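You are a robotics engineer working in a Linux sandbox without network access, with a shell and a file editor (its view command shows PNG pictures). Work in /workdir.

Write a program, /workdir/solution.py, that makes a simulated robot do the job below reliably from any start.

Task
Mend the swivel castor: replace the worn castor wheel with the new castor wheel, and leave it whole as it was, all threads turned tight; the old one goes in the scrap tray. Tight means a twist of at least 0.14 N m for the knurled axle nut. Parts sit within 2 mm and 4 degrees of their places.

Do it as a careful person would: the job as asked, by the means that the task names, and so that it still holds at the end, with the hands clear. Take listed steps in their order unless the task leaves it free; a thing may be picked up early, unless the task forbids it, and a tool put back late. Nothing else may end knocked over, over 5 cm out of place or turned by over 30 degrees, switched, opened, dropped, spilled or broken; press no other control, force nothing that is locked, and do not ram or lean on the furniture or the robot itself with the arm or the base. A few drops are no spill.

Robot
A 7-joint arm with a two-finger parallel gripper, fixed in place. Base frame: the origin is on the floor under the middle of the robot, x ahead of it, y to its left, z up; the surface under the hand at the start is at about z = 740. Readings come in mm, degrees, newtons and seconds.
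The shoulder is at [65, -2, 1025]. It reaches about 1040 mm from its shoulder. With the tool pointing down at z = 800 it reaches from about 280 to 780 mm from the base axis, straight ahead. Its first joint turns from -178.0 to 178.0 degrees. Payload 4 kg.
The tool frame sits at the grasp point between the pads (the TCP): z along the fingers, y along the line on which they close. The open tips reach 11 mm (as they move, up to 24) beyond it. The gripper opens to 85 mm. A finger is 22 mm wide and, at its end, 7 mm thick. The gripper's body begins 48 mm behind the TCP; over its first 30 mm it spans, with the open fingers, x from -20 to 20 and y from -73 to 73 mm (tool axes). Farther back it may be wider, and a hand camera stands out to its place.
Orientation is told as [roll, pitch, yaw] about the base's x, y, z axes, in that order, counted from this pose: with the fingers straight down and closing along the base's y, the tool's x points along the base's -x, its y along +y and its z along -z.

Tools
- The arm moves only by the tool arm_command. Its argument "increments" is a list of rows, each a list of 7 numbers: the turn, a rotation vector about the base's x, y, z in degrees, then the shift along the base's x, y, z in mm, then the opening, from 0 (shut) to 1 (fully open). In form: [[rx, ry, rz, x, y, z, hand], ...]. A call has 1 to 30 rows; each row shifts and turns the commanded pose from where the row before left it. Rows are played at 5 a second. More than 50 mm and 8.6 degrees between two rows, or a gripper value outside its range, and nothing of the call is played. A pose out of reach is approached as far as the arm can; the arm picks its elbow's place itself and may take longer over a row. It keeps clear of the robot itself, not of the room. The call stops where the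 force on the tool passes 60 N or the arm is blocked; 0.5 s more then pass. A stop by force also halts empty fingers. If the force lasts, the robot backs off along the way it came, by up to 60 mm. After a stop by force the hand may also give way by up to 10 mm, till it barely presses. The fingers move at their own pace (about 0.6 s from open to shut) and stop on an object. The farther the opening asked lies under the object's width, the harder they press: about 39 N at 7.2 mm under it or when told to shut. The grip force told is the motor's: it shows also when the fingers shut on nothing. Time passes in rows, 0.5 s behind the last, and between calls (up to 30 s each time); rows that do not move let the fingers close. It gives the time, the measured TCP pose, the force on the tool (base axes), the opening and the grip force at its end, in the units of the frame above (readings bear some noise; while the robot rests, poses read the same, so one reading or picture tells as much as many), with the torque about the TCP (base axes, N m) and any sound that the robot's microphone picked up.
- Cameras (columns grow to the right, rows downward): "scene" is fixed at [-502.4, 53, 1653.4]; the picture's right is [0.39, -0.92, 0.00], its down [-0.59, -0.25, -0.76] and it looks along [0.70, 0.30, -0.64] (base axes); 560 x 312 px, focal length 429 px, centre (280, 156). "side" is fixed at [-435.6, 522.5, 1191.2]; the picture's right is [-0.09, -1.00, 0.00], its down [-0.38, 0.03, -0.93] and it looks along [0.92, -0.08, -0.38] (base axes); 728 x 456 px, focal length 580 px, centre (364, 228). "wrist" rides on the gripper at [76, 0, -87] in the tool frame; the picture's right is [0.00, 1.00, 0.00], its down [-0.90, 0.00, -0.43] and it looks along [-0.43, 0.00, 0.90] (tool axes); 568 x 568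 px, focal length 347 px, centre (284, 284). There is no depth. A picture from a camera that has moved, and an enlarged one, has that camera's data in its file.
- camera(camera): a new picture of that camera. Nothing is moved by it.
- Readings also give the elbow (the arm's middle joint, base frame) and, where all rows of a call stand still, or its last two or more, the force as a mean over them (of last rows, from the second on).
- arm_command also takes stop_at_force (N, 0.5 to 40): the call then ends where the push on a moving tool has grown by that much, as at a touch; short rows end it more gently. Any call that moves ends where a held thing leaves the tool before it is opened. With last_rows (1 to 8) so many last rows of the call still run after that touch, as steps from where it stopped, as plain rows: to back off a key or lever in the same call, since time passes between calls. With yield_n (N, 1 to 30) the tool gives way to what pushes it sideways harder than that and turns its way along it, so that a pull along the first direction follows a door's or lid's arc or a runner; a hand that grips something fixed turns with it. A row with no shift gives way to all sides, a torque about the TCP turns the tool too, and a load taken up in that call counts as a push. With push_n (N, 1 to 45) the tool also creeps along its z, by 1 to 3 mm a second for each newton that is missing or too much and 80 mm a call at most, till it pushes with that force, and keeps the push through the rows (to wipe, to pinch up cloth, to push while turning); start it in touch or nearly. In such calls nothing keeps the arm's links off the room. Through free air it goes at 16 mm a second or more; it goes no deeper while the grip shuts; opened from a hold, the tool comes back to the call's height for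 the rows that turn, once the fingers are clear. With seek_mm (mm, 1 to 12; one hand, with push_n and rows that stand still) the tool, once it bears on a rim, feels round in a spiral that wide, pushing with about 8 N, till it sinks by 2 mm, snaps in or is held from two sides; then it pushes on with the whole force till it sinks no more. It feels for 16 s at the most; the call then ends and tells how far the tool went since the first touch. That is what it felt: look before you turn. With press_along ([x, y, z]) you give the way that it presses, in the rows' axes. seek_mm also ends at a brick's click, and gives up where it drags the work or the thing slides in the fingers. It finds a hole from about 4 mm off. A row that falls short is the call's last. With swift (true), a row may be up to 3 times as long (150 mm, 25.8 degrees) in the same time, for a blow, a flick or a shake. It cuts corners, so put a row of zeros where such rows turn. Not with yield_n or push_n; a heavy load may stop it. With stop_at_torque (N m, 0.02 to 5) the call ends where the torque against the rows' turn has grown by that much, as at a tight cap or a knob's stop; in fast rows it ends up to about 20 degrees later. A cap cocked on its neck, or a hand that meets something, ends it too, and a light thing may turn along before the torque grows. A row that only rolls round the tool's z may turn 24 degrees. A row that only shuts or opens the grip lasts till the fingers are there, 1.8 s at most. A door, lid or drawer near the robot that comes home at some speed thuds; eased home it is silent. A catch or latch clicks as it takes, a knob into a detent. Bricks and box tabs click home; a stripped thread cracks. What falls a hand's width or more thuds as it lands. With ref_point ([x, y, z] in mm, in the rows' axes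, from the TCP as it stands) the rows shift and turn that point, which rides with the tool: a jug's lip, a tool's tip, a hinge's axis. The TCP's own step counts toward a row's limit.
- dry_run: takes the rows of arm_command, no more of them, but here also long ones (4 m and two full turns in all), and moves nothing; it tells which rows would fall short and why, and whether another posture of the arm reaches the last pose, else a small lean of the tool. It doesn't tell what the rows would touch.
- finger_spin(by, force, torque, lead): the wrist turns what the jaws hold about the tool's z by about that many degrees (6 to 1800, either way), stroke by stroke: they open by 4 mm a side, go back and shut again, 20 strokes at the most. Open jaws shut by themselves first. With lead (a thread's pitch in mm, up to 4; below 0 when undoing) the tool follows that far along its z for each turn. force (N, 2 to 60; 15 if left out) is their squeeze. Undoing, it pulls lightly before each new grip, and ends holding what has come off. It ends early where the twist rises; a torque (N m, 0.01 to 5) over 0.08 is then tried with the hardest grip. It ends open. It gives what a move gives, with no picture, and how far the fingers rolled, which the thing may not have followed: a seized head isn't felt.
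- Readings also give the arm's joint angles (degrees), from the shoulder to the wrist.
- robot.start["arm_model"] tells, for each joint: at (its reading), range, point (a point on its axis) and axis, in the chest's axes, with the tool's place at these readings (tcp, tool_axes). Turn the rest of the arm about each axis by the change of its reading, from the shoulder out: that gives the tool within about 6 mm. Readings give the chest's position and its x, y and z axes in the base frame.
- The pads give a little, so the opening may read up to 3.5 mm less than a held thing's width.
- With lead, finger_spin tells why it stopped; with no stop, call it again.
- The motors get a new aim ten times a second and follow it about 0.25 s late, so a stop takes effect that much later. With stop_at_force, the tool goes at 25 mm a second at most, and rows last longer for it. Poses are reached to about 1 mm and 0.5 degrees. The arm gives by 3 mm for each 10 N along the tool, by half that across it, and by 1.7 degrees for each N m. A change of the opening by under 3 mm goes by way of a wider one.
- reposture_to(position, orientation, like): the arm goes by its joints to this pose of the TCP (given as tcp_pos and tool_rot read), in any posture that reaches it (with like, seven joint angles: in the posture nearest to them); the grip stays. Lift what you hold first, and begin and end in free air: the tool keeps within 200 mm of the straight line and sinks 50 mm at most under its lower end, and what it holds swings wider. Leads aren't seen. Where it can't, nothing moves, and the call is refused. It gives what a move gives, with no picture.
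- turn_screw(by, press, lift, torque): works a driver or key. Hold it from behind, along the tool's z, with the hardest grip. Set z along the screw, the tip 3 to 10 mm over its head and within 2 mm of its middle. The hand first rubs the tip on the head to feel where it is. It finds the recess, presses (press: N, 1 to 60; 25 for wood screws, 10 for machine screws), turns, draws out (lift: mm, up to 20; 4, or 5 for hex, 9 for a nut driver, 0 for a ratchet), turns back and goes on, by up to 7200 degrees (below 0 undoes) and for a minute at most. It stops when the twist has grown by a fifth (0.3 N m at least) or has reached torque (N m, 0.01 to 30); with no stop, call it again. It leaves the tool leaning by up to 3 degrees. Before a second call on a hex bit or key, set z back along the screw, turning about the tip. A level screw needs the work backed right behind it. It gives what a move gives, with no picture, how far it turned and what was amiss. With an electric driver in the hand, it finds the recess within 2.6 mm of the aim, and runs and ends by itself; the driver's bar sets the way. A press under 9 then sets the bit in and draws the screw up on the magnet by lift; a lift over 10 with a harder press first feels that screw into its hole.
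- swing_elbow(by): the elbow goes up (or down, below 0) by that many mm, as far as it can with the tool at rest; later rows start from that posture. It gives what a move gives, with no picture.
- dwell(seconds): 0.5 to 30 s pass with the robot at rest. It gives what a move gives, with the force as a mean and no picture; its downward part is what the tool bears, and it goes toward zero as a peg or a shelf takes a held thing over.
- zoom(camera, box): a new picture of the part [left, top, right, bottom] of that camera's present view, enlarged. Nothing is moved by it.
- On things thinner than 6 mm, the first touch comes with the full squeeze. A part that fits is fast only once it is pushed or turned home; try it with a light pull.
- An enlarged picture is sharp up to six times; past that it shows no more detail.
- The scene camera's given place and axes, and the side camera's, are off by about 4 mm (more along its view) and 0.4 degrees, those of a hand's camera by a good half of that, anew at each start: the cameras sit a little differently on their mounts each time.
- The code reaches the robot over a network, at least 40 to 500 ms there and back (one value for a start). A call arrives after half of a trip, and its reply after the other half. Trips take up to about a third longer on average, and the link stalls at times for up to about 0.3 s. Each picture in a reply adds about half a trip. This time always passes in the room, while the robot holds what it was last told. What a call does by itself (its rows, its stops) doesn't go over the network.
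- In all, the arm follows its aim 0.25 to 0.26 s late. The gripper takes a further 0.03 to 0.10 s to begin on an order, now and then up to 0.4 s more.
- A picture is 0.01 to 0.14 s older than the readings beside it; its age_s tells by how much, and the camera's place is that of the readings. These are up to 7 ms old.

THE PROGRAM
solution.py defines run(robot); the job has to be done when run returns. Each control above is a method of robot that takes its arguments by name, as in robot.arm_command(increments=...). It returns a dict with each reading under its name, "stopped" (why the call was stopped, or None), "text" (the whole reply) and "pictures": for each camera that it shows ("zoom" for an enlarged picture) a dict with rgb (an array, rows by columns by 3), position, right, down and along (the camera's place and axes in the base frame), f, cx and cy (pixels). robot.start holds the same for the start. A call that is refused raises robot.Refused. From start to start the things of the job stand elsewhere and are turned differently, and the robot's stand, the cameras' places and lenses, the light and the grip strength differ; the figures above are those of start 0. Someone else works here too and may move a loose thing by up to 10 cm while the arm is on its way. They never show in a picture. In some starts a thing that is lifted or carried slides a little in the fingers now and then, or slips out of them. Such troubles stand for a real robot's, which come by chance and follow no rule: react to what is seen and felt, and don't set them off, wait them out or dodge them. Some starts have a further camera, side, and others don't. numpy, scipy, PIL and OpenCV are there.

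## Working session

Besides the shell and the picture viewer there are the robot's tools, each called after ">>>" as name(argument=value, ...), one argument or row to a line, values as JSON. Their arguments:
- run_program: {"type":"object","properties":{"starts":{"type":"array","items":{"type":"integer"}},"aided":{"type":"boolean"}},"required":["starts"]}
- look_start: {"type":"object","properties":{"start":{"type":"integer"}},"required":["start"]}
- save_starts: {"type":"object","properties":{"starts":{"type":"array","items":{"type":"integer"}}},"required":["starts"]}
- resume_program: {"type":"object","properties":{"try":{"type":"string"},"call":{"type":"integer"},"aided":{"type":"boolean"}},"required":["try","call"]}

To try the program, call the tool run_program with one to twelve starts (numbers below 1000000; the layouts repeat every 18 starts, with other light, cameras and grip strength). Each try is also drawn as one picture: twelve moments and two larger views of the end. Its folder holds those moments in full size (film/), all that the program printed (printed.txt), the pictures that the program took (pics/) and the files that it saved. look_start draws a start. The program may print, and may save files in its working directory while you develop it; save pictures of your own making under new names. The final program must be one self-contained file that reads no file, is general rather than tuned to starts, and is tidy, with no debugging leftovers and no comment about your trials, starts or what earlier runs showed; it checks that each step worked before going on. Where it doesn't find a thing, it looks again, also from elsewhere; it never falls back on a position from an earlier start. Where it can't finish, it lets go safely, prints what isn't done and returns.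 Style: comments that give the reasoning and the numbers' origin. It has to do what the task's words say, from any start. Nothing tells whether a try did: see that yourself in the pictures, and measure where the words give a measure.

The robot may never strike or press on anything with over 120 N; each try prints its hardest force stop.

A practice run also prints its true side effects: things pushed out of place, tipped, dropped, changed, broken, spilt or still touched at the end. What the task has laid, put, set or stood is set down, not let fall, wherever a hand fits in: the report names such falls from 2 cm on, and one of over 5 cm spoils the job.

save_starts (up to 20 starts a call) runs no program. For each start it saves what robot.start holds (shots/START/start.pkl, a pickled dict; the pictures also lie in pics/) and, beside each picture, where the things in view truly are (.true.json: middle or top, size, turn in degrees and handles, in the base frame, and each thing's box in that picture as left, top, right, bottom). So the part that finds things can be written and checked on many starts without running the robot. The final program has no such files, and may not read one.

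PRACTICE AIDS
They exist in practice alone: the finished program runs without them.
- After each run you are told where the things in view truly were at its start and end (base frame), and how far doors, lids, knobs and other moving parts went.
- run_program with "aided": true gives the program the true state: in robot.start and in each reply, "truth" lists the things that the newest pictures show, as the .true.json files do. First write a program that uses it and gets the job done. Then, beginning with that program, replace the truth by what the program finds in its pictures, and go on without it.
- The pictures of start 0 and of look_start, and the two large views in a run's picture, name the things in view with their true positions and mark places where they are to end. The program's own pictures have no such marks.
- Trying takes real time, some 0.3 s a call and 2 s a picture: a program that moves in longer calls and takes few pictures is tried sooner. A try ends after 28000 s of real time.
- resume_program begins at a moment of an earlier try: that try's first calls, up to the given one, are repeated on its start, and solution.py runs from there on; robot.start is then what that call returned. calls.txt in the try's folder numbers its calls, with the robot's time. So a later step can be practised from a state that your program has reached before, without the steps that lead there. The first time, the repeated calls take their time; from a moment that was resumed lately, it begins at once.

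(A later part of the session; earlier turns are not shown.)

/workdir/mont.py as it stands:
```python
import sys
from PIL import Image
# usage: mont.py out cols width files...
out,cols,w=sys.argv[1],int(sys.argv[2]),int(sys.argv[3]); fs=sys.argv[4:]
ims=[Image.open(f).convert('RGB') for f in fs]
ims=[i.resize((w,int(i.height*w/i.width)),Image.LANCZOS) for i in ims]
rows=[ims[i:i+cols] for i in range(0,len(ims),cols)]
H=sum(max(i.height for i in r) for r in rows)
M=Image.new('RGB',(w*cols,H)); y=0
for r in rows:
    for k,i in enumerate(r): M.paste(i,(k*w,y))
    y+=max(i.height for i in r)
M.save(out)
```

```bash
cd /workdir; cat > a1.py <<'E'
import numpy as np, math, json, pickle
from PIL import Image
from scipy.spatial.transform import Rotation as Rot
np.set_printoptions(precision=2, suppress=True)
def tip(w): return 11+math.sqrt(57.5**2-(w/2-5.5)**2)-44
SKIP=("joints allow a turn about the tool's z of",'clock','tcp_pos','tool_rot','contact_force','torque','gripper_width','finger_force','joint angles','elbow','chest position','chest axes','mean force')
class X:
    def __init__(s,robot):
        s.r=robot; s.last=robot.start; s.hand=1; s.T={}; s.note(robot.start); s.sync(); s.n=0; s.meta={}
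    def sync(s): s.cp=s.p; s.cR=s.R
    def note(s,r):
        for t in r.get('truth') or []: s.T[t['name']]=t
    def log(s,tag,r):
        s.note(r); s.last=r
        extra=[l[:110] for l in r['text'].split('\n') if l.split(':')[0] not in SKIP]
        print(tag,r['clock'],r['tcp_pos'],r['tool_rot'],'F',r.get('mean force',r['contact_force']),'Tz',r['torque'][2],'w',r['gripper_width'],r['finger_force'],'j7',r['joint angles'][6],extra or '')
        return r
    @property
    def p(s): return np.array(s.last['tcp_pos'],float)
    @property
    def R(s): return Rot.from_euler('xyz',s.last['tool_rot'],degrees=True)
    def go(s,p,yaw=None,w=None,step=40,tag='go',hold=0,**k):
        if w is not None: s.hand=w/85
        d=np.array(p,float)-s.cp
        R=s.cR if yaw is None else Rot.from_euler('z',yaw,degrees=True)
        rv=(R*s.cR.inv()).as_rotvec(degrees=True)
        n=max(1,math.ceil(np.linalg.norm(d)/step),math.ceil(np.linalg.norm(rv)/8))
        rows=[[*map(float,rv/n),*map(float,d/n),s.hand]]*n+[[0]*6+[s.hand]]*hold
        r=s.log(tag,s.r.arm_command(increments=rows,**k))
        s.cp=np.array(p,float); s.cR=R
        if r['stopped'] or 'push_n' in k: s.sync()
        elif 'stop_at_force' in k:
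            s.cp+=0.6*(s.p-s.cp); s.cR=Rot.from_rotvec(0.6*(s.R*s.cR.inv()).as_rotvec())*s.cR
        return r
    def roll(s,by):
        n=max(1,math.ceil(abs(by)/20))
        ax=s.cR.apply([0,0,1])
        n=max(1,math.ceil(abs(by)/8))
        while n>0:
            m=min(n,30); a=by*m/n
            s.log('roll',s.r.arm_command(increments=[[0,0,a/m,0,0,0,s.hand]]*m)); s.cR=Rot.from_euler('z',a,degrees=True)*s.cR
            by-=a; n-=m
    def fine(s,p,yaw,tol=0.3,n=4):
        for i in range(n):
            s.go(p,yaw,step=5,tag='fine',stop_at_force=6)
            if np.linalg.norm((s.p-p)[:2])<tol or s.last['stopped']: break
    def grip(s,w,n=3,**k):
        s.hand=w/85
        r=s.log('grip',s.r.arm_command(increments=[[0]*6+[s.hand]]*n,**k))
        if k: s.sync()
        return r
    def save(s,name,c,r):
        s.n+=1; name=f'k{s.n:02d}_{name}'
        Image.fromarray(c['rgb']).save(name+'.png')
        s.meta[name]=dict({k:(v.tolist() if hasattr(v,'tolist') else v) for k,v in c.items() if k!='rgb'},tcp=s.last['tcp_pos'],rot=s.last['tool_rot'],w=s.last['gripper_width'],truth=r.get('truth'))
        json.dump(s.meta,open('meta.json','w'))
    def pic(s,cam,name):
        r=s.r.camera(camera=cam); s.note(r); s.save(name,r['pictures'][cam],r)
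    def zoom(s,P,rad,name):
        R=s.R.as_matrix()@np.diag([-1,1,-1.])
        c=dict(position=s.p+R@[76,0,-87],right=R@[0,1,0],down=R@[-.903,0,-.429],along=R@[-.429,0,.903],f=347,cx=284,cy=284); H=W=568
        d=np.array(P)-c['position']; z=d@c['along']
        u=c['cx']+c['f']*(d@c['right'])/z; v=c['cy']+c['f']*(d@c['down'])/z; h=c['f']*rad/z
        r=s.r.zoom(camera='wrist',box=[int(max(0,u-h)),int(max(0,v-h)),int(min(W,u+h)),int(min(H,v+h))]); s.note(r)
        s.save(name,r['pictures']['zoom'],r)
    def tr(s,n):
        t=s.T[n]; print('    ',n,t['centre'],t['yaw'],t['tilt'],t['foot_top_z']); return np.array(t['centre'],float)
# name, height, grip width, open, tcp above foot, seat
P=dict(cap=('hub cap',18,34,50,25.5,808),nut=('knurled axle nut',12,22.5,40,26,808),guard=('thread guard',10,35,50,27.5,798),
       bearing=('wheel bearing',13,26,42,30,792),old=('worn castor wheel',28,34.5,44,41,769),new=('new castor wheel',28,34.5,44,41,769))
class Quit(Exception): pass
def run(robot):
    x=X(robot)
    try: job(x,robot)
    except Quit as e:
        print('QUIT',e); x.grip(x.hand*85,5); x.pic('wrist','quit'); x.pic('scene','quit')
        for p in P.values():
            if p[0] in x.T: x.tr(p[0])
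def job(x,robot):
    c=np.array(x.T['hub cap']['centre'][:2],float); a=math.radians(x.T['hub cap']['yaw'])
    U=np.array([math.cos(a),math.sin(a)]); V=np.array([-U[1],U[0]])
    az=math.degrees(math.atan2(c[1],c[0]-60)); j7=x.last['joint angles'][6]
    Y=az-90 if j7>0 else az+90
    x.roll(Y); x.go([*c,960],Y); x.pic('wrist','over')
    sg=-1 if j7>0 else 1
    x.go([*c,880],Y); x.zoom([*c,826],28,'cal')
    x.roll(90*sg); x.zoom([*c,826],28,'cal'); x.roll(90*sg); x.zoom([*c,826],28,'cal'); x.go([*c,950]); x.zoom([*c,826],28,'cal'); x.pic('wrist','over'); x.roll(-180*sg); x.zoom([*c,826],28,'cal')
    busy=[(np.array(x.T['new castor wheel']['centre'][:2]),51),(np.array(x.T['castor scrap']['top'][:2]),100),(c,65),(c+V*70,70)]
    def spot(r):
        best=None
        for u in range(-220,221,10):
            for v in range(-140,101,10):
                q=c+U*u+V*v
                if all(np.linalg.norm(q-b)>rb+max(r,30)+18 for b,rb in busy) and 330<np.linalg.norm(q-[60,0])<690:
                    d=math.hypot(u,v)
                    if best is None or d<best[0]: best=(d,q)
        busy.append((best[1],r)); return best[1]
    def check(k):
        if abs(x.last['gripper_width']-P[k][2])>3: raise Quit('lost '+k)
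    def hover(k,xy,foot):
        n,h,gw,ow,g,seat=P[k]
        x.go([*xy,max(x.cp[2],foot+h+55)],Y,w=60)
        x.pic('wrist','far_'+k)
        if n in x.T: xy=x.tr(n)[:2]
        x.go([*xy,max(foot+h+50,850 if foot>750 else 0)],Y)
        x.zoom([*xy,foot+h],28,'near_'+k)
        xy=x.tr(n)[:2]
        x.go([*xy,foot+h+30],Y,w=ow)
        x.fine([*xy,foot+g],Y)
        return xy
    def inhand(k):
        n,h,gw,ow,g,seat=P[k]
        x.zoom(x.p+[0,0,h-g],26,'hand_'+k); print('   off',x.tr(n)-x.p)
    def pick(k,xy,foot):
        n,h,gw,ow,g,seat=P[k]
        xy=hover(k,xy,foot)
        x.grip(0); check(k); inhand(k)
        if foot>750: x.go([*xy,826+g],Y,step=5,stop_at_force=25,tag='lift')
        else: x.go([*xy,830+g],Y,step=20,tag='lift')
        check(k)
    def park(k,q,z=740):
        n,h,gw,ow,g,seat=P[k]
        x.go([*q,x.cp[2]],Y,step=25); check(k)
        x.go([*q,z+g+10],Y,step=25); check(k); inhand(k)
        x.go([*q,z+g-6],Y,step=2,stop_at_force=4,tag='down')
        x.grip(ow); x.go([*q,865],Y)
    def over(k):
        n,h,gw,ow,g,seat=P[k]
        x.go([*c,830+g],Y,step=25); check(k); inhand(k)
        x.fine([*c,824+g],Y)
    S={}
    for k,r in (('cap',17),('nut',12),('guard',36),('bearing',13)): S[k]=spot(r)
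    pick('cap',c,808); park('cap',S['cap'])
    hover('nut',c,808)
    for i in range(4):
        r=x.log('spin',robot.finger_spin(by=-1800,force=30,lead=-1.25,torque=0.5)); x.sync()
        if r['stopped']: break
    x.hand=0; inhand('nut'); x.go([*c,860],step=5,stop_at_force=10); check('nut'); x.go([*c,860],Y); park('nut',S['nut'])
    for k in ('guard','bearing'): pick(k,c,P[k][5]); park(k,S[k])
    x.pic('scene','scene')
    t=np.array(x.T['castor scrap']['top'][:2]); d=t-[60,0]; L=np.linalg.norm(d); t=t-d/L*np.clip(L-700,0,14)
    pick('old',c,769); park('old',t,744)
    S['new']=x.tr(P['new'][0])[:2]
    for k in ('new','bearing','guard'):
        n,h,gw,ow,g,seat=P[k]
        pick(k,S[k],740); over(k)
        x.go([*c,seat+g-4],Y,step=3,stop_at_force=5,tag='ins')
        x.grip(0,5,push_n=10); x.grip(0,5,push_n=20)
        z=x.p[2]
        x.grip(ow); x.go([*c,865],Y); x.zoom([*c,seat+h],28,'done_'+k); x.tr(n)
        if z>seat+g+3: raise Quit('high '+k)
    pick('nut',S['nut'],740); over('nut')
    x.go([*c,830],Y,step=1,stop_at_force=3,tag='ins'); inhand('nut')
    for i in range(4):
        r=x.log('spin',robot.finger_spin(by=360 if i==0 else 1800,force=30,lead=1.25,torque=0.25)); x.sync(); inhand('nut')
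        if r['stopped']: break
    x.grip(0)
    for i in range(3):
        x.log('tw',robot.arm_command(increments=[[0,0,-1,0,0,0,0]]*10,stop_at_torque=0.15)); x.sync(); x.grip(0)
        if abs(x.last['torque'][2])>.17: break
    x.grip(40); x.go([*c,865]); x.go([*c,865],Y); x.zoom([*c,820],28,'done_nut'); x.tr(P['nut'][0])
    pick('cap',S['cap'],740); over('cap')
    x.go([*c,828],Y,step=2,stop_at_force=4,tag='ins')
    x.grip(0,5,push_n=10); x.grip(0,5,push_n=20)
    x.grip(50); x.go([*c,880],Y); x.zoom([*c,826],28,'done_cap'); x.tr(P['cap'][0]); x.go([*c,950],Y)
E
cp a1.py solution.py
```

```text
(no output)
```

>>> run_program(
  starts=[4],
  aided=true,
)

```text
start 4: the simulator could not run this start; take another
```

```bash
cd /workdir; grep -v -e '^go' -e '^fine' -e '^roll' runs/009_start4/printed.txt | sed -e 's/the force on the tool changed.*//' | cut -c1-250 | tail -62
```

```text
     hub cap [580.0, 50.0, 817.0] -90.0 0 [808.0, 826.0]
grip 29.4 [580.1, 49.6, 834.1] [-0.1, -0.2, -84.4] F [-1.46, -0.95, 1.95] Tz 0.04 w 33.8 38.7 j7 72.9 
     hub cap [580.0, 50.0, 817.0] -90.0 0 [808.0, 826.0]
   off [ -0.1   0.4 -17.1]
lift 31.2 [580.4, 50.2, 851.1] [0.0, -0.1, -84.4] F [0.0, -1.2, 0.2] Tz 0.02 w 33.8 38.4 j7 73.5 ['heard: pop']
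     hub cap [499.0, 130.0, 758.0] -99.0 0 [749.0, 767.0]
   off [ -0.6   1.3 -17. ]
down 37.0 [500.9, 129.8, 765.8] [-0.2, 0.1, -84.4] F [-0.1, 0.0, 0.1] Tz -0.03 w 33.1 39.0 j7 57.3 ['stopped in row 8: 
grip 38.5 [500.9, 129.8, 765.8] [-0.2, 0.1, -84.4] F [0.05, 0.16, -0.08] Tz 0.0 w 50.1 0.0 j7 57.3 
     knurled axle nut [580.0, 50.0, 814.0] -90.0 0 [808.0, 820.0]
     knurled axle nut [580.0, 50.0, 814.0] -90.0 0 [808.0, 820.0]
spin 122.1 [579.9, 50.1, 836.1] [0.3, -0.5, 24.6] F [-0.04, -0.08, -0.04] Tz -0.01 w 34.4 0.1 j7 166.1 ['fingers rolled: -830.0', 'strokes: 6']
spin 189.8 [579.7, 49.7, 839.9] [0.5, -0.2, 24.8] F [-0.03, 0.0, -0.06] Tz 0.02 w 34.4 0.2 j7 166.8 ['fingers rolled: -720.0', 'strokes: 5']
spin 256.1 [580.4, 50.0, 848.7] [0.4, 0.2, 24.5] F [0.0, 0.3, 1.2] Tz 0.01 w 22.6 39.1 j7 167.3 ['fingers rolled: -720.0', 'strokes: 5', 'stopped: it has come off its thread and is still held']
     knurled axle nut [580.0, 50.0, 827.0] 9.0 1 [821.0, 833.0]
   off [ -0.4   0.  -21.7]
     knurled axle nut [468.0, 20.0, 752.0] -100.0 1 [745.0, 758.0]
   off [ -0.2  -0.8 -21.3]
down 266.5 [470.1, 20.7, 767.9] [0.0, -0.1, -84.2] F [0.2, -0.6, 0.5] Tz 0.0 w 22.6 38.4 j7 69.3 ['stopped in row 6: 
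grip 268.0 [470.2, 20.8, 767.9] [0.0, -0.1, -84.2] F [0.28, 0.0, 0.22] Tz -0.04 w 40.1 0.1 j7 69.3 
     thread guard [580.0, 50.0, 803.0] -90.0 0 [798.0, 808.0]
     thread guard [580.0, 50.0, 803.0] -90.0 0 [798.0, 808.0]
grip 278.9 [579.9, 50.7, 826.0] [0.3, -0.3, -84.6] F [0.11, 0.0, -0.06] Tz 0.0 w 34.9 38.3 j7 72.9 
     thread guard [580.0, 50.0, 803.0] -90.0 0 [798.0, 808.0]
   off [  0.1  -0.7 -23. ]
lift 281.2 [579.9, 50.7, 853.3] [0.3, -0.2, -84.6] F [-0.8, -0.9, -0.5] Tz 0.0 w 34.9 38.7 j7 73.8 
     thread guard [580.0, 169.0, 754.0] -90.0 0 [749.0, 759.0]
   off [ -0.3  -0.7 -22.1]
down 286.7 [580.6, 169.9, 768.0] [0.0, -0.1, -84.4] F [0.0, 0.2, 0.6] Tz 0.0 w 34.9 38.9 j7 60.6 ['stopped in row 7: 
grip 288.1 [580.6, 169.9, 767.9] [0.0, -0.1, -84.4] F [0.07, -0.19, 0.03] Tz 0.0 w 49.8 0.2 j7 60.6 
     wheel bearing [580.0, 50.0, 798.0] -90.0 0 [792.0, 805.0]
     wheel bearing [580.0, 50.0, 798.0] -90.0 0 [792.0, 805.0]
grip 295.9 [580.5, 49.6, 822.1] [0.0, -0.1, -84.3] F [-0.23, -0.07, 0.25] Tz 0.02 w 25.3 38.5 j7 73.6 
     wheel bearing [580.0, 50.0, 798.0] -90.0 0 [792.0, 805.0]
   off [ -0.5   0.4 -24.1]
lift 298.3 [579.0, 50.6, 856.3] [0.0, -0.1, -84.4] F [0.4, -0.3, 0.3] Tz -0.03 w 25.3 38.9 j7 74.5 
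     wheel bearing [449.0, 81.0, 757.0] -91.0 1 [750.0, 763.0]
   off [ -0.3   1.1 -23.2]
down 304.2 [450.1, 79.5, 770.3] [-0.1, 0.2, -84.8] F [-0.5, 0.7, 1.0] Tz -0.04 w 25.3 39.1 j7 60.3 ['stopped in row 7: 
grip 305.6 [450.1, 79.5, 770.3] [-0.1, 0.2, -84.8] F [0.03, 0.1, 0.15] Tz 0.03 w 41.6 0.1 j7 60.3 
     worn castor wheel [580.0, 50.0, 783.0] -90.0 0 [769.0, 797.0]
     worn castor wheel [580.0, 50.0, 783.0] -90.0 0 [769.0, 797.0]
grip 316.4 [580.0, 49.7, 809.8] [-0.2, 0.3, -84.4] F [-0.15, -0.21, 0.32] Tz -0.03 w 34.4 38.7 j7 73.2 
     worn castor wheel [580.0, 50.0, 783.0] -90.0 0 [768.0, 798.0]
   off [  0.    0.3 -26.8]
lift 319.8 [579.0, 50.2, 868.5] [-0.2, 0.3, -84.4] F [-0.6, -0.4, -1.7] Tz -0.02 w 34.4 38.8 j7 75.0 
     worn castor wheel [561.0, -136.0, 767.0] -90.0 0 [753.0, 781.0]
   off [  0.    0.5 -26.8]
down 325.9 [561.5, -136.0, 784.5] [0.1, -0.1, -84.7] F [0.5, 1.0, 0.4] Tz 0.03 w 34.4 39.3 j7 91.9 ['stopped in row 8: 
grip 327.3 [560.9, -135.4, 784.7] [0.1, -0.1, -84.7] F [0.09, 0.08, 0.02] Tz -0.01 w 43.8 0.1 j7 91.8 
     new castor wheel [476.0, 232.0, 754.0] -83.0 0 [740.0, 768.0]
     new castor wheel [476.0, 232.0, 754.0] -83.0 0 [740.0, 768.0]
     new castor wheel [476.0, 232.0, 754.0] -83.0 0 [740.0, 768.0]
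grip 338.2 [475.8, 232.1, 781.4] [-0.1, -0.1, -84.7] F [-1.25, -0.09, 2.3] Tz 0.0 w 34.3 39.1 j7 46.3 
     new castor wheel [476.0, 232.0, 754.0] -83.0 0 [740.0, 768.0]
   off [  0.2  -0.1 -27.4]
lift 340.2 [474.4, 231.4, 871.5] [0.0, -0.1, -84.7] F [0.5, -0.1, -1.8] Tz 0.02 w 34.3 38.7 j7 49.9 
     new castor wheel [579.0, 49.0, 842.0] -82.0 0 [828.0, 856.0]
   off [  0.2  -0.8 -27.5]
ins 351.4 [580.7, 50.5, 810.6] [-0.1, -0.1, -84.5] F [0.3, -0.3, -0.6] Tz -0.01 w 34.3 38.5 j7 72.7 ['stopped in row 20: 
grip 353.1 [580.8, 50.5, 810.6] [-0.1, -0.1, -84.5] F [-2.49, -0.25, 7.29] Tz -0.02 w 34.3 38.3 j7 72.7 
grip 354.8 [580.8, 50.5, 810.6] [-0.1, -0.1, -84.5] F [-5.39, -0.86, 17.01] Tz -0.01 w 34.3 38.8 j7 72.7 
```

```bash
cd /workdir; tail -3 runs/009_start4/printed.txt | cut -c1-250; ls runs/009_start4 | tr '\n' ' '; du -sh runs/009_start4; free -m; df -h /workdir | tail -1
```

```text
ins 351.4 [580.7, 50.5, 810.6] [-0.1, -0.1, -84.5] F [0.3, -0.3, -0.6] Tz -0.01 w 34.3 38.5 j7 72.7 ['stopped in row 20: the force on the tool changed by as much as was asked; the commanded pose now lies on the r']
grip 353.1 [580.8, 50.5, 810.6] [-0.1, -0.1, -84.5] F [-2.49, -0.25, 7.29] Tz -0.02 w 34.3 38.3 j7 72.7 
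grip 354.8 [580.8, 50.5, 810.6] [-0.1, -0.1, -84.5] F [-5.39, -0.86, 17.01] Tz -0.01 w 34.3 38.8 j7 72.7 
k01_over.png k02_cal.png k03_cal.png k04_cal.png k05_cal.png k06_over.png k07_cal.png k08_far_cap.png k09_near_cap.png k10_hand_cap.png k11_hand_cap.png k12_far_nut.png k13_near_nut.png k14_hand_nut.png k15_hand_nut.png k16_far_guard.png k17_near_guard.png k18_hand_guard.png k19_hand_guard.png k20_far_bearing.png k21_near_bearing.png k22_hand_bearing.png k23_hand_bearing.png k24_scene.png k25_far_old.png k26_near_old.png k27_hand_old.png k28_hand_old.png k29_far_new.png k30_near_new.png k31_hand_new.png k32_hand_new.png meta.json pics printed.txt solution.py 23M	runs/009_start4
               total        used        free      shared  buff/cache   available
Mem:            3984         229        3831          13          90        3754
Swap:              0           0           0
/dev/vda        252G  1.5G   80G   2% /
```

>>> run_program(
  starts=[2,14],
  aided=true,
)

```text
start 2: the program ran to its end; ended at 655 s after 230 calls; force stops 0; side effects: none; picture: runs/010_start2/film.png
truly, at the start (base frame, mm): new castor wheel middle [412.0, -46.0, 754.0], turned -79.0 degrees; thread guard middle [530.0, 0.0, 803.0], turned -90.0 degrees; hub cap middle [530.0, 0.0, 817.0], turned -90.0 degrees; worn castor wheel middle [530.0, 0.0, 783.0], turned -90.0 degrees; castor scrap top [570.0, -200.0, 744.0], turned -97.0 degrees
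truly, at the end (base frame, mm): new castor wheel middle [530.0, 1.0, 783.0], turned -79.0 degrees; thread guard middle [530.0, -1.0, 803.0], turned -91.0 degrees; hub cap middle [530.0, 0.0, 817.0], turned -90.0 degrees; worn castor wheel middle [570.0, -199.0, 758.0], turned -90.0 degrees; castor scrap top [570.0, -200.0, 744.0], turned -97.0 degrees; scrap tray middle [570.0, -200.0, 756.0], turned -97.0 degrees; castor leaflet middle [814.0, -18.0, 873.0], turned -88.0 degrees; purple gift box middle [530.0, 355.0, 757.0], turned -90.0 degrees
 axle nut [530.0, 0.0, 814.0] -106.0 0 [808.0, 820.0]
go 628.9 [448.3, 82.3, 865.7] [0.0, 0.0, -89.6] F [0.4, 0.0, -0.8] Tz 0.01 w 60.2 0.0 j7 62.6 
     hub cap [450.0, 80.0, 749.0] -90.0 0 [740.0, 757.0]
go 630.3 [450.1, 81.4, 806.8] [-0.2, 0.0, -89.5] F [-0.9, -0.3, 0.2] Tz 0.02 w 60.2 0.1 j7 59.2 
     hub cap [450.0, 80.0, 749.0] -90.0 0 [740.0, 757.0]
go 632.0 [450.1, 79.7, 787.6] [-0.1, 0.0, -89.6] F [-0.1, 0.4, -0.1] Tz 0.01 w 50.6 0.0 j7 58.0 
fine 633.6 [450.1, 79.7, 764.7] [-0.1, 0.0, -89.6] F [0.6, -0.3, -1.0] Tz -0.02 w 50.6 0.1 j7 56.7 
fine 634.4 [449.6, 80.3, 765.8] [-0.1, 0.0, -90.1] F [-0.4, -0.5, 0.6] Tz -0.02 w 50.6 0.0 j7 56.3 
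fine 635.2 [449.6, 80.3, 765.7] [-0.1, 0.0, -90.1] F [-0.6, -0.1, 0.9] Tz -0.05 w 50.6 0.1 j7 56.3 
fine 636.1 [450.0, 79.6, 765.7] [-0.1, 0.0, -90.1] F [-0.4, 0.5, 0.0] Tz 0.03 w 50.6 0.1 j7 56.4 
grip 637.5 [450.6, 80.0, 765.6] [0.3, 0.2, -90.0] F [0.03, 0.19, -0.26] Tz -0.02 w 34.3 35.2 j7 56.3 
     hub cap [451.0, 81.0, 749.0] -90.0 0 [740.0, 758.0]
   off [  0.4   1.  -16.6]
lift 639.5 [449.3, 79.2, 854.9] [0.3, 0.3, -90.0] F [0.3, -0.9, -0.7] Tz -0.01 w 34.3 35.7 j7 61.9 
go 641.1 [529.6, -1.1, 853.9] [0.2, 0.3, -90.1] F [-0.4, -0.2, -0.6] Tz 0.03 w 34.3 35.8 j7 74.5 
     hub cap [530.0, -1.0, 838.0] -90.0 0 [829.0, 846.0]
   off [  0.4   0.1 -15.9]
fine 642.4 [530.4, -0.5, 849.2] [0.3, 0.2, -90.0] F [-0.6, -0.4, -0.4] Tz -0.01 w 34.3 36.0 j7 74.2 
fine 643.3 [529.1, -0.3, 849.6] [-0.1, 0.0, -90.0] F [0.5, 1.0, -0.1] Tz -0.01 w 34.3 35.9 j7 74.0 
fine 644.1 [530.5, -0.1, 849.8] [-0.2, 0.0, -90.0] F [0.7, 0.8, -0.5] Tz 0.0 w 34.3 35.9 j7 74.0 
fine 644.9 [530.0, 0.8, 849.6] [-0.2, 0.0, -90.0] F [-0.4, 0.1, -0.1] Tz 0.02 w 34.3 36.3 j7 73.9 
ins 647.4 [529.8, 0.3, 834.8] [0.3, -0.2, -89.6] F [-0.5, -1.4, 1.7] Tz -0.02 w 34.3 36.2 j7 73.3 ['stopped in row 9: the force on the tool changed by as much as was asked; the commanded pose now lies on the ro']
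grip 649.0 [529.9, -0.2, 833.7] [0.3, -0.2, -89.7] F [-2.71, -2.41, 8.55] Tz 0.05 w 34.3 35.5 j7 73.3 ['heard: snap']
grip 650.6 [529.9, -0.1, 833.7] [0.4, -0.3, -89.7] F [-6.23, -2.98, 18.88] Tz 0.02 w 34.3 36.2 j7 73.1 
grip 652.5 [529.9, -0.1, 833.7] [0.3, -0.2, -89.6] F [0.0, -0.12, 0.14] Tz 0.01 w 50.1 0.1 j7 73.3 
go 653.7 [531.4, 0.0, 869.3] [0.1, 0.2, -90.1] F [0.2, -0.4, 0.1] Tz -0.01 w 50.1 0.1 j7 74.9 
     hub cap [530.0, 0.0, 817.0] -90.0 0 [808.0, 826.0]
go 655.0 [528.2, -1.3, 939.7] [0.2, 0.2, -90.1] F [0.5, 0.2, 0.1] Tz 0.0 w 50.1 0.1 j7 77.6

start 14: the program ran to its end; ended at 258 s after 59 calls; force stops 0; side effects: castor worn is still touched; picture: runs/010_start14/film.png
truly, at the start (base frame, mm): new castor wheel middle [643.0, 105.0, 754.0], turned 49.0 degrees; thread guard middle [630.0, -50.0, 803.0], turned -90.0 degrees; hub cap middle [630.0, -50.0, 817.0], turned -90.0 degrees; worn castor wheel middle [630.0, -50.0, 783.0], turned -90.0 degrees; castor scrap top [682.0, -250.0, 744.0], turned -65.0 degrees; scrap tray middle [682.0, -250.0, 756.0], turned -65.0 degrees
truly, at the end (base frame, mm): new castor wheel middle [643.0, 105.0, 754.0], turned 49.0 degrees; thread guard middle [631.0, -50.0, 803.0], turned -76.0 degrees; knurled axle nut middle [549.0, -130.0, 746.0], turned 47.0 degrees; hub cap middle [550.0, 31.0, 749.0], turned -90.0 degrees; worn castor wheel middle [631.0, -49.0, 783.0], turned -81.0 degrees; scrap tray middle [682.0, -250.0, 756.0], turned -65.0 degrees; castor leaflet middle [926.0, -16.0, 873.0], turned -88.0 degrees; purple gift box middle [630.0, 305.0, 757.0], turned -90.0 degrees
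35.5] F [-0.3, 0.1, -0.3] Tz -0.02 w 22.2 33.3 j7 175.7 ['out of reach, approached as far as the arm can: row 5 (row 5: joint 7 at its end (1 is at the shoulder); short']
go 243.4 [550.5, -130.0, 860.6] [-0.1, -0.1, 35.5] F [-0.5, 0.3, -0.7] Tz -0.05 w 22.2 32.9 j7 175.4 
go 244.8 [549.2, -131.8, 776.6] [-0.1, 0.0, 35.5] F [-1.0, -0.6, -0.8] Tz -0.01 w 22.2 33.0 j7 174.5 
     knurled axle nut [549.0, -132.0, 756.0] 47.0 1 [750.0, 762.0]
   off [ -0.2  -0.2 -20.6]
down 247.1 [549.4, -129.8, 766.6] [-0.2, 0.0, 35.5] F [-0.1, -0.7, 0.9] Tz 0.0 w 22.2 33.1 j7 174.2 ['stopped in row 7: the force on the tool changed by as much as was asked; the commanded pose now lies on the ro']
grip 248.4 [549.4, -129.8, 766.6] [-0.2, 0.0, 35.5] F [-0.32, 0.06, 0.15] Tz -0.01 w 40.4 0.1 j7 174.2 
go 249.2 [549.5, -129.6, 769.8] [-0.1, -0.1, 36.5] F [-0.4, 0.8, 0.0] Tz 0.04 w 40.4 0.0 j7 175.2 ['out of reach, approached as far as the arm can: row 1 (row 1: joint 7 at its end (1 is at the shoulder); short']
go 251.3 [590.2, -81.4, 771.7] [-0.5, 6.0, 37.4] F [-8.4, -4.4, 4.2] Tz 0.13 w 62.0 8.6 j7 175.3 ['stops so far: 1', 'stopped in row 3: the arm was blocked; the commanded pose is now the measured one']
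     thread guard [630.0, -49.0, 803.0] -100.0 0 [798.0, 808.0]
go 252.3 [590.2, -81.5, 771.9] [-0.6, 6.2, 37.3] F [-9.3, -3.2, 3.1] Tz 0.13 w 61.7 3.8 j7 175.2 ['out of reach, approached as far as the arm can: row 1 (row 1: joint 7 at its end (1 is at the shoulder); short', 'stops so far: 1']
     thread guard [630.0, -49.0, 803.0] -100.0 0 [798.0, 808.0]
go 253.8 [590.0, -83.4, 768.9] [-2.4, 5.3, 38.5] F [-21.5, -4.9, 32.6] Tz 0.77 w 60.3 25.7 j7 174.9 ['stops so far: 1']
fine 254.9 [588.2, -84.5, 771.0] [-2.6, 5.2, 39.2] F [-10.6, -1.9, 4.6] Tz 0.21 w 52.5 9.9 j7 175.3 ['stops so far: 1', 'stopped in row 3: the force on the tool changed by as much as was asked; the commanded pose now lies on the ro']
grip 256.5 [583.5, -88.9, 773.2] [-2.5, 5.3, 39.2] F [-19.09, -5.3, 9.0] Tz 0.32 w 24.3 22.0 j7 175.3 ['stops so far: 1']
QUIT lost guard
grip 258.1 [584.1, -89.8, 773.5] [-2.6, 5.0, 39.1] F [-23.06, -9.37, 12.95] Tz 0.38 w 22.4 23.4 j7 175.1 ['stops so far: 1']
     hub cap [550.0, 31.0, 749.0] -90.0 0 [740.0, 757.0]
     knurled axle nut [549.0, -130.0, 746.0] 47.0 0 [740.0, 752.0]
     thread guard [631.0, -50.0, 803.0] -76.0 0 [798.0, 808.0]
     worn castor wheel [631.0, -49.0, 783.0] -81.0 0 [769.0, 797.0]
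     new castor wheel [643.0, 105.0, 754.0] 49.0 0 [740.0, 768.0]
```

```bash
cd /workdir; grep -v -e '^go' -e '^fine' -e '^roll' -e '^lift' runs/010_start2/printed.txt | sed -e 's/the force on the tool changed.*//' | cut -c1-290 | awk '/^ins/{f=1} f' | head -44;  grep spin runs/010_start14/printed.txt
```

```text
ins 349.9 [530.6, -0.6, 810.7] [0.1, 0.2, -90.0] F [0.1, 0.1, 0.0] Tz 0.0 w 33.6 35.4 j7 69.4 ['stopped in row 20: 
grip 351.5 [530.7, -0.5, 810.6] [0.0, 0.1, -90.0] F [-2.1, -0.1, 6.93] Tz 0.01 w 33.6 35.6 j7 69.4 
grip 353.1 [530.8, -0.5, 810.5] [0.0, 0.1, -90.1] F [-4.94, -0.42, 16.75] Tz -0.05 w 33.6 36.4 j7 69.3 
grip 355.4 [530.4, -0.4, 810.6] [0.0, 0.2, -90.0] F [-0.12, 0.14, 0.16] Tz -0.02 w 44.6 0.1 j7 69.4 
     new castor wheel [530.0, 1.0, 783.0] -79.0 0 [769.0, 797.0]
     wheel bearing [470.0, 148.0, 747.0] -90.0 0 [740.0, 753.0]
     wheel bearing [470.0, 148.0, 747.0] -90.0 0 [740.0, 753.0]
grip 366.0 [469.8, 147.7, 768.8] [0.0, 0.2, -90.0] F [-0.18, 0.14, -0.17] Tz 0.01 w 26.1 35.6 j7 46.4 
     wheel bearing [470.0, 148.0, 747.0] -90.0 0 [740.0, 753.0]
   off [  0.2   0.3 -21.8]
     wheel bearing [531.0, 2.0, 837.0] -90.0 0 [831.0, 844.0]
   off [  0.5   0.7 -22.2]
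ins 374.6 [530.3, -0.2, 820.9] [0.0, 0.0, -89.9] F [-1.1, -1.3, 0.6] Tz -0.03 w 26.1 36.0 j7 70.0 ['stopped in row 12: 
grip 376.2 [530.3, -0.1, 820.9] [0.0, 0.0, -89.9] F [-4.15, -0.9, 8.98] Tz 0.01 w 26.1 35.7 j7 69.9 
grip 377.8 [530.3, -0.1, 820.8] [0.0, -0.1, -89.9] F [-7.26, -1.36, 18.7] Tz 0.02 w 26.1 36.4 j7 69.9 
grip 379.8 [530.3, -0.2, 820.9] [0.0, 0.0, -89.9] F [-0.14, -0.21, -0.04] Tz -0.04 w 41.8 0.1 j7 70.0 
     wheel bearing [530.0, 1.0, 798.0] -90.0 0 [792.0, 805.0]
     thread guard [600.0, 130.0, 745.0] -90.0 0 [740.0, 750.0]
     thread guard [600.0, 130.0, 745.0] -90.0 0 [740.0, 750.0]
grip 388.6 [602.3, 130.9, 765.6] [0.1, 0.1, -89.9] F [-0.15, 0.3, 3.84] Tz -0.01 w 34.7 35.2 j7 58.9 
     thread guard [602.0, 130.0, 745.0] -90.0 0 [740.0, 750.0]
   off [ -0.3  -0.9 -20.6]
     thread guard [529.0, -1.0, 836.0] -91.0 0 [831.0, 841.0]
   off [ -0.4  -0.8 -21.1]
ins 399.3 [529.8, 0.4, 823.6] [0.1, 0.1, -90.3] F [0.1, 1.0, 1.3] Tz 0.03 w 34.7 35.7 j7 70.2 ['stopped in row 10: 
grip 400.9 [529.9, 0.4, 823.5] [0.1, 0.0, -90.3] F [-2.26, 0.42, 9.44] Tz 0.0 w 34.7 35.6 j7 70.2 
grip 402.6 [530.0, 0.4, 823.5] [0.1, 0.0, -90.3] F [-4.82, -0.04, 18.2] Tz 0.0 w 34.7 36.7 j7 70.1 
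grip 404.9 [529.9, 0.4, 823.6] [0.1, 0.1, -90.3] F [-0.16, 0.1, 0.31] Tz 0.0 w 50.0 0.0 j7 70.2 
     thread guard [530.0, -1.0, 803.0] -91.0 0 [798.0, 808.0]
     knurled axle nut [530.0, 121.0, 746.0] -105.0 0 [740.0, 752.0]
     knurled axle nut [530.0, 121.0, 746.0] -105.0 0 [740.0, 752.0]
grip 413.7 [530.8, 119.6, 763.8] [0.0, 0.0, -89.9] F [0.61, -0.25, 2.98] Tz 0.01 w 22.0 36.1 j7 54.8 
     knurled axle nut [531.0, 121.0, 746.0] -105.0 0 [740.0, 752.0]
   off [  0.2   1.4 -17.8]
     knurled axle nut [528.0, 2.0, 839.0] -105.0 1 [833.0, 845.0]
   off [ -0.2   0.9 -18. ]
ins 424.0 [530.0, -0.6, 839.8] [0.2, -0.3, -89.9] F [-0.1, -0.6, 0.9] Tz -0.01 w 22.0 35.9 j7 71.1 ['stopped in row 11: 
     knurled axle nut [530.0, 0.0, 822.0] -105.0 0 [816.0, 828.0]
   off [  0.    0.6 -17.8]
spin 446.2 [529.9, 0.4, 839.0] [0.0, 0.4, 89.8] F [-0.21, 0.21, -0.04] Tz 0.0 w 34.5 0.1 j7 -73.7 ['fingers rolled: 360.0', 'strokes: 3']
     knurled axle nut [530.0, 0.0, 821.0] -105.0 0 [815.0, 827.0]
   off [  0.1  -0.4 -18. ]
spin 506.5 [529.4, 0.8, 836.0] [-0.3, 0.0, -30.3] F [-0.12, 0.11, -0.24] Tz 0.02 w 34.5 0.1 j7 -171.9 ['fingers rolled: 840.0', 'strokes: 6']
     knurled axle nut [530.0, 0.0, 818.0] 135.0 0 [812.0, 824.0]
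spin 104.0 [630.3, -48.9, 837.4] [-0.6, 0.0, 4.8] F [0.0, -0.07, 0.02] Tz -0.01 w 34.8 0.1 j7 162.2 ['fingers rolled: -820.0', 'strokes: 5']
spin 172.2 [629.9, -49.5, 839.9] [-0.5, -0.3, 4.6] F [-0.12, 0.12, -0.11] Tz 0.0 w 34.8 0.1 j7 163.4 ['fingers rolled: -720.0', 'strokes: 5']
spin 238.3 [630.1, -50.2, 847.1] [-0.1, -0.2, 4.1] F [0.0, 0.0, -0.7] Tz 0.02 w 22.2 32.8 j7 163.9 ['fingers rolled: -720.0', 'strokes: 5', 'stopped: it has come off its thread and is still held']
```

```bash
cd /workdir/runs/010_start2; python3 ../../mont.py /tmp/a.png 6 330 k01* k02* k05* k06* k09* k10* k13* k14* k17* k18* k21* k22* k26* k27* k29* k30* k31* k33* k34* k35* k39* k40* k44* k45* k46* k48* k5*near* k5*done*; ls k4* k5* | tr '\n' ' '
```

```text
k40_near_guard.png k41_hand_guard.png k42_hand_guard.png k43_done_guard.png k44_far_nut.png k45_near_nut.png k46_hand_nut.png k47_hand_nut.png k48_hand_nut.png k49_hand_nut.png k50_hand_nut.png k51_hand_nut.png k52_hand_nut.png k53_done_nut.png k54_far_cap.png k55_near_cap.png k56_hand_cap.png k57_hand_cap.png k58_done_cap.png 
```

View /tmp/a.png

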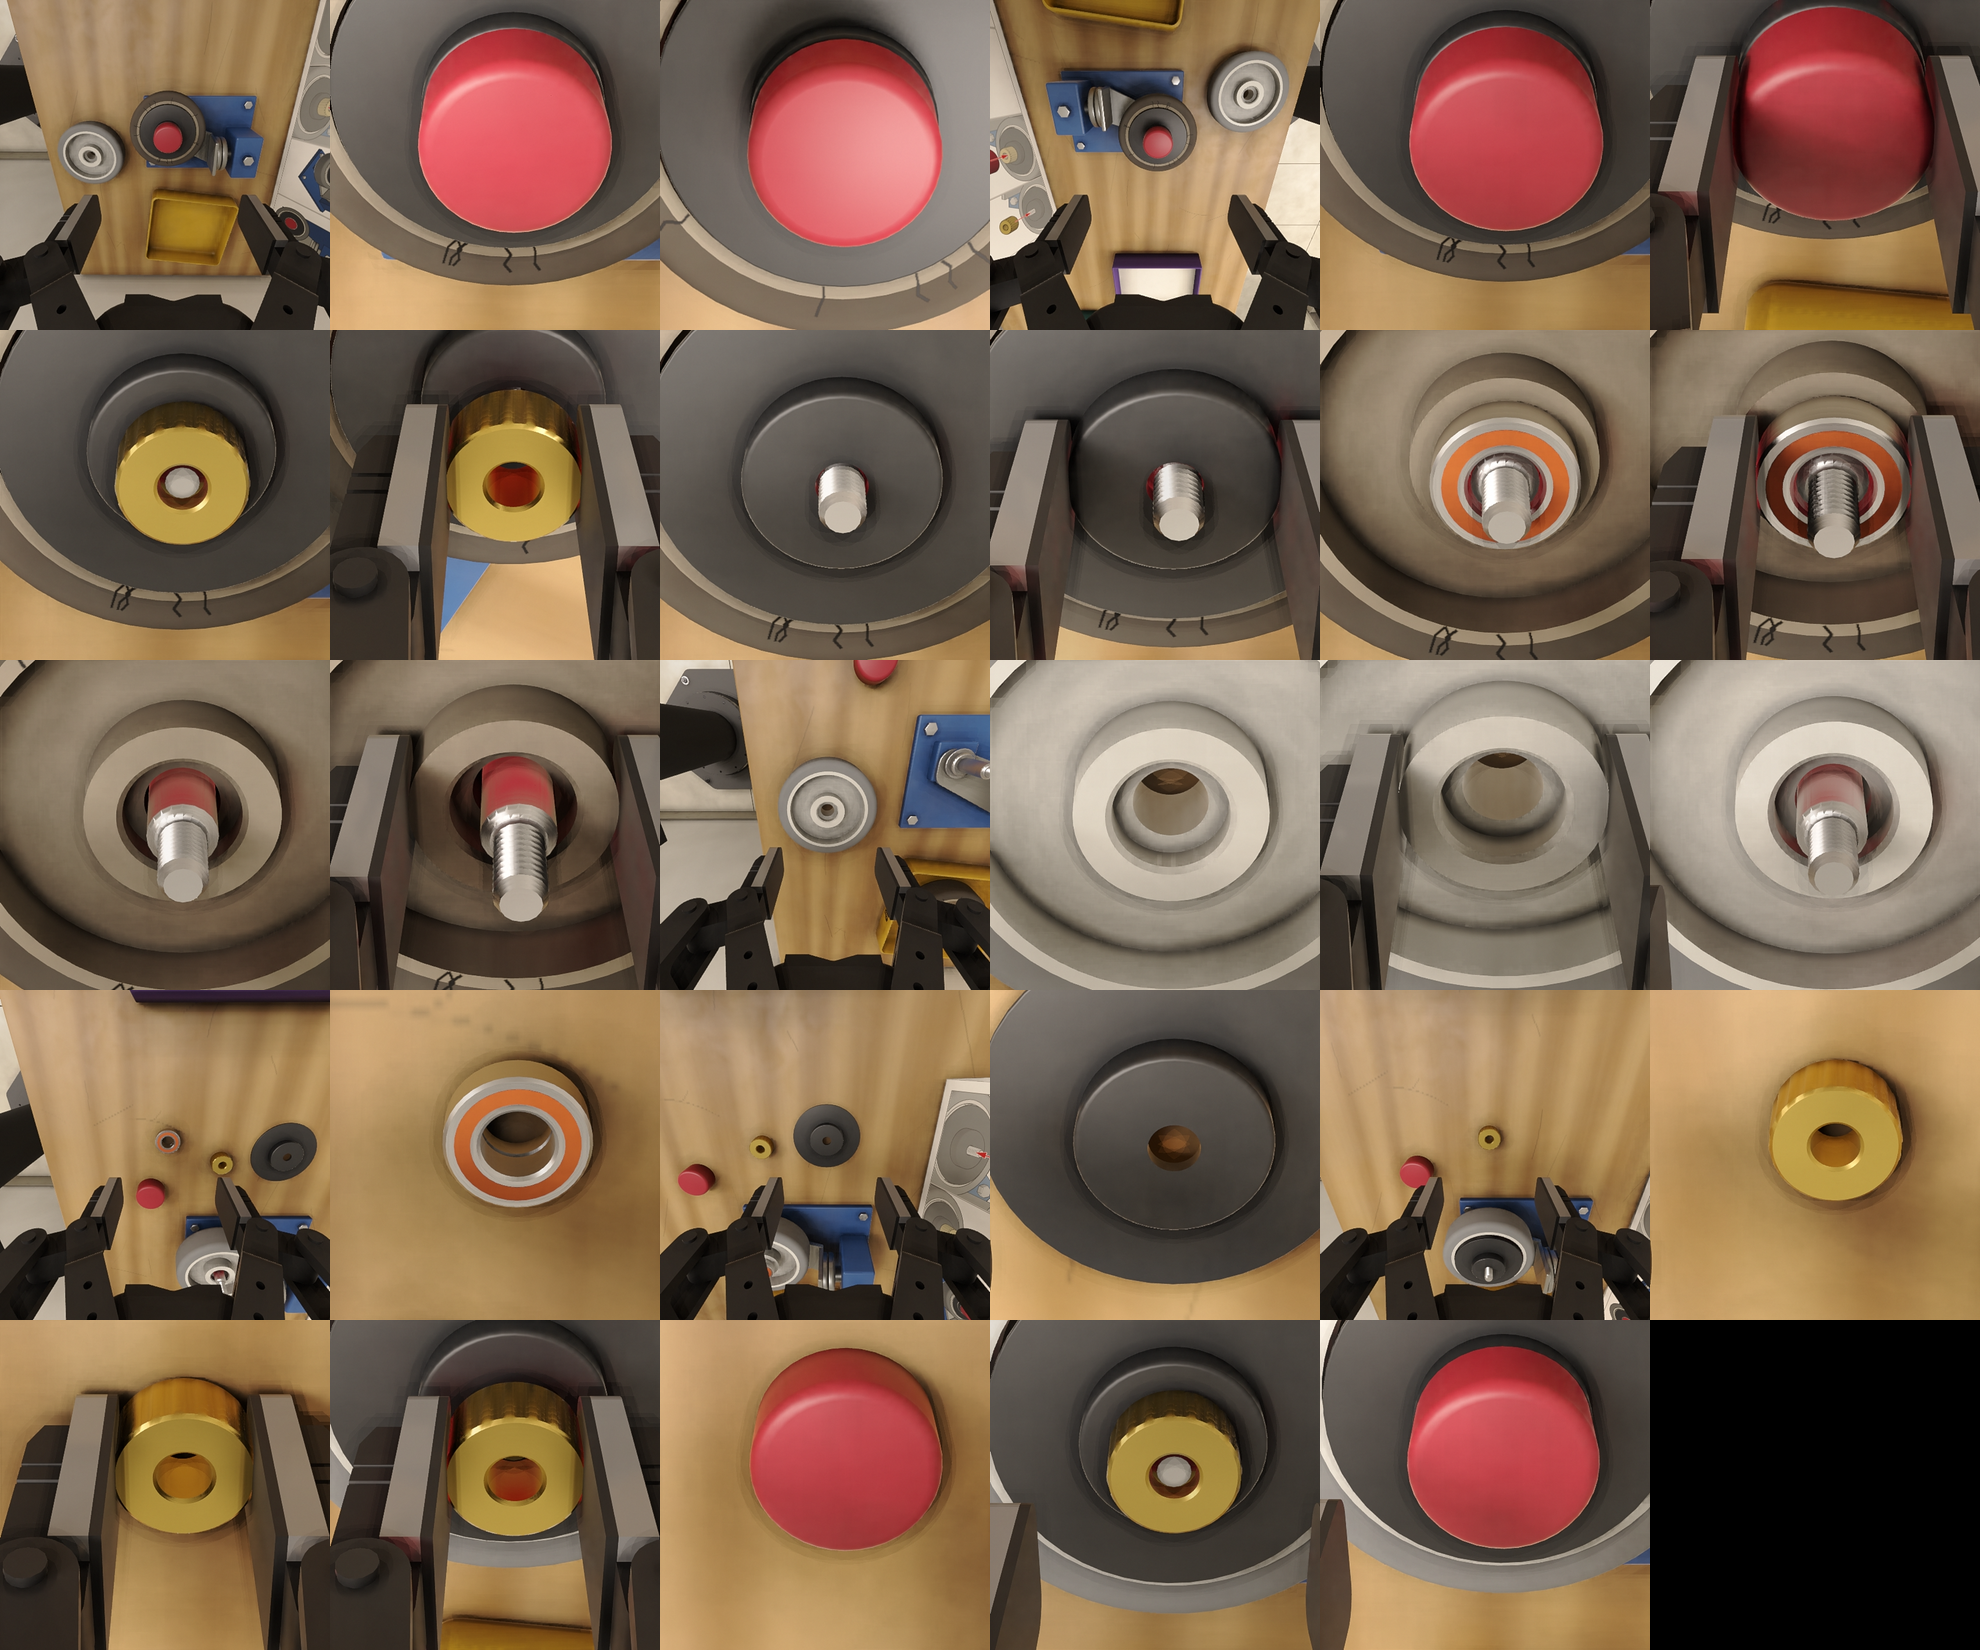

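```bash
cd /workdir; sed -e 's/the force on the tool changed.*//' runs/010_start2/printed.txt | cut -c1-330 | awk '$2>379 && $2<389 || $2>507 && $2<628' | grep -v '^ '; echo; grep -A3 'spin 238' runs/010_start14/printed.txt | tail -1
```

```text
grip 379.8 [530.3, -0.2, 820.9] [0.0, 0.0, -89.9] F [-0.14, -0.21, -0.04] Tz -0.04 w 41.8 0.1 j7 70.0 
go 380.8 [530.2, 0.6, 854.8] [0.0, 0.0, -89.9] F [0.6, 0.4, 0.4] Tz -0.03 w 41.8 0.1 j7 71.6 
go 382.6 [601.9, 130.3, 855.6] [-0.2, -0.1, -89.9] F [-0.3, 0.7, -0.4] Tz -0.01 w 59.8 0.1 j7 61.2 
go 384.0 [602.3, 130.3, 791.1] [0.0, 0.0, -89.9] F [-0.2, 0.4, 1.1] Tz 0.0 w 59.8 0.0 j7 59.6 
go 385.6 [601.8, 129.3, 770.5] [0.0, 0.0, -89.9] F [0.1, -0.1, 0.0] Tz -0.05 w 50.0 0.0 j7 59.1 
fine 387.1 [601.9, 130.8, 763.3] [0.0, 0.0, -89.9] F [0.5, 0.5, 0.3] Tz 0.01 w 50.0 0.2 j7 58.8 ['stopped in row 3: 
grip 388.6 [602.3, 130.9, 765.6] [0.1, 0.1, -89.9] F [-0.15, 0.3, 3.84] Tz -0.01 w 34.7 35.2 j7 58.9 
spin 577.3 [529.7, 0.4, 832.9] [0.0, 0.5, -30.7] F [0.15, 0.16, 0.02] Tz -0.01 w 34.5 0.1 j7 -171.5 ['fingers rolled: 900.0', 'strokes: 6']
spin 612.8 [529.6, 0.6, 833.4] [0.4, -0.3, 146.0] F [-0.16, -0.08, -0.1] Tz 0.0 w 34.5 0.0 j7 -27.2 ['fingers rolled: 181.0', 'strokes: 4', 'stopped: the twist at the wrist rose to the torque asked for']
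grip 614.5 [529.6, 0.6, 833.4] [0.4, -0.3, 146.0] F [0.25, -0.1, 0.06] Tz 0.01 w 22.4 35.6 j7 -27.2 
tw 615.5 [529.6, 0.6, 833.4] [0.3, -0.3, 145.7] F [0.8, 0.8, -1.0] Tz -0.04 w 22.4 35.8 j7 -27.4 ['stopped in row 2: the torque grew by the amount asked; the commanded pose is now the measured one']
grip 616.7 [529.6, 0.6, 833.4] [0.4, -0.4, 145.8] F [-0.36, 0.02, -0.21] Tz -0.01 w 22.4 35.6 j7 -27.4 
tw 617.7 [529.6, 0.6, 833.4] [0.4, -0.4, 145.6] F [0.3, 0.4, -0.5] Tz 0.0 w 22.4 35.8 j7 -27.5 ['stopped in row 2: the torque grew by the amount asked; the commanded pose is now the measured one']
grip 618.9 [529.6, 0.6, 833.4] [0.4, -0.4, 145.7] F [-0.14, 0.06, 0.08] Tz -0.01 w 22.4 35.8 j7 -27.4 
tw 619.9 [529.7, 0.6, 833.4] [0.4, -0.5, 145.4] F [-0.5, -0.1, 0.4] Tz -0.03 w 22.4 36.1 j7 -27.7 ['stopped in row 2: the torque grew by the amount asked; the commanded pose is now the measured one']
grip 621.1 [529.7, 0.6, 833.4] [0.4, -0.5, 145.5] F [0.06, -0.06, 0.15] Tz -0.02 w 22.4 35.7 j7 -27.6 
grip 622.5 [529.7, 0.6, 833.4] [0.4, -0.4, 145.5] F [0.04, 0.14, -0.16] Tz 0.03 w 40.5 0.0 j7 -27.6 
go 623.4 [531.1, 1.0, 867.1] [0.3, -0.4, 145.5] F [-0.6, -1.3, 0.3] Tz 0.02 w 40.5 0.1 j7 -28.3 
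go 627.2 [529.7, -0.3, 865.2] [-0.1, 0.0, -89.4] F [0.5, -0.2, -0.2] Tz 0.01 w 40.5 0.0 j7 75.6 

go 239.7 [629.6, -48.8, 860.1] [-0.1, -0.2, 4.1] F [0.2, -0.3, -0.4] Tz -0.01 w 22.2 33.4 j7 164.3 
```

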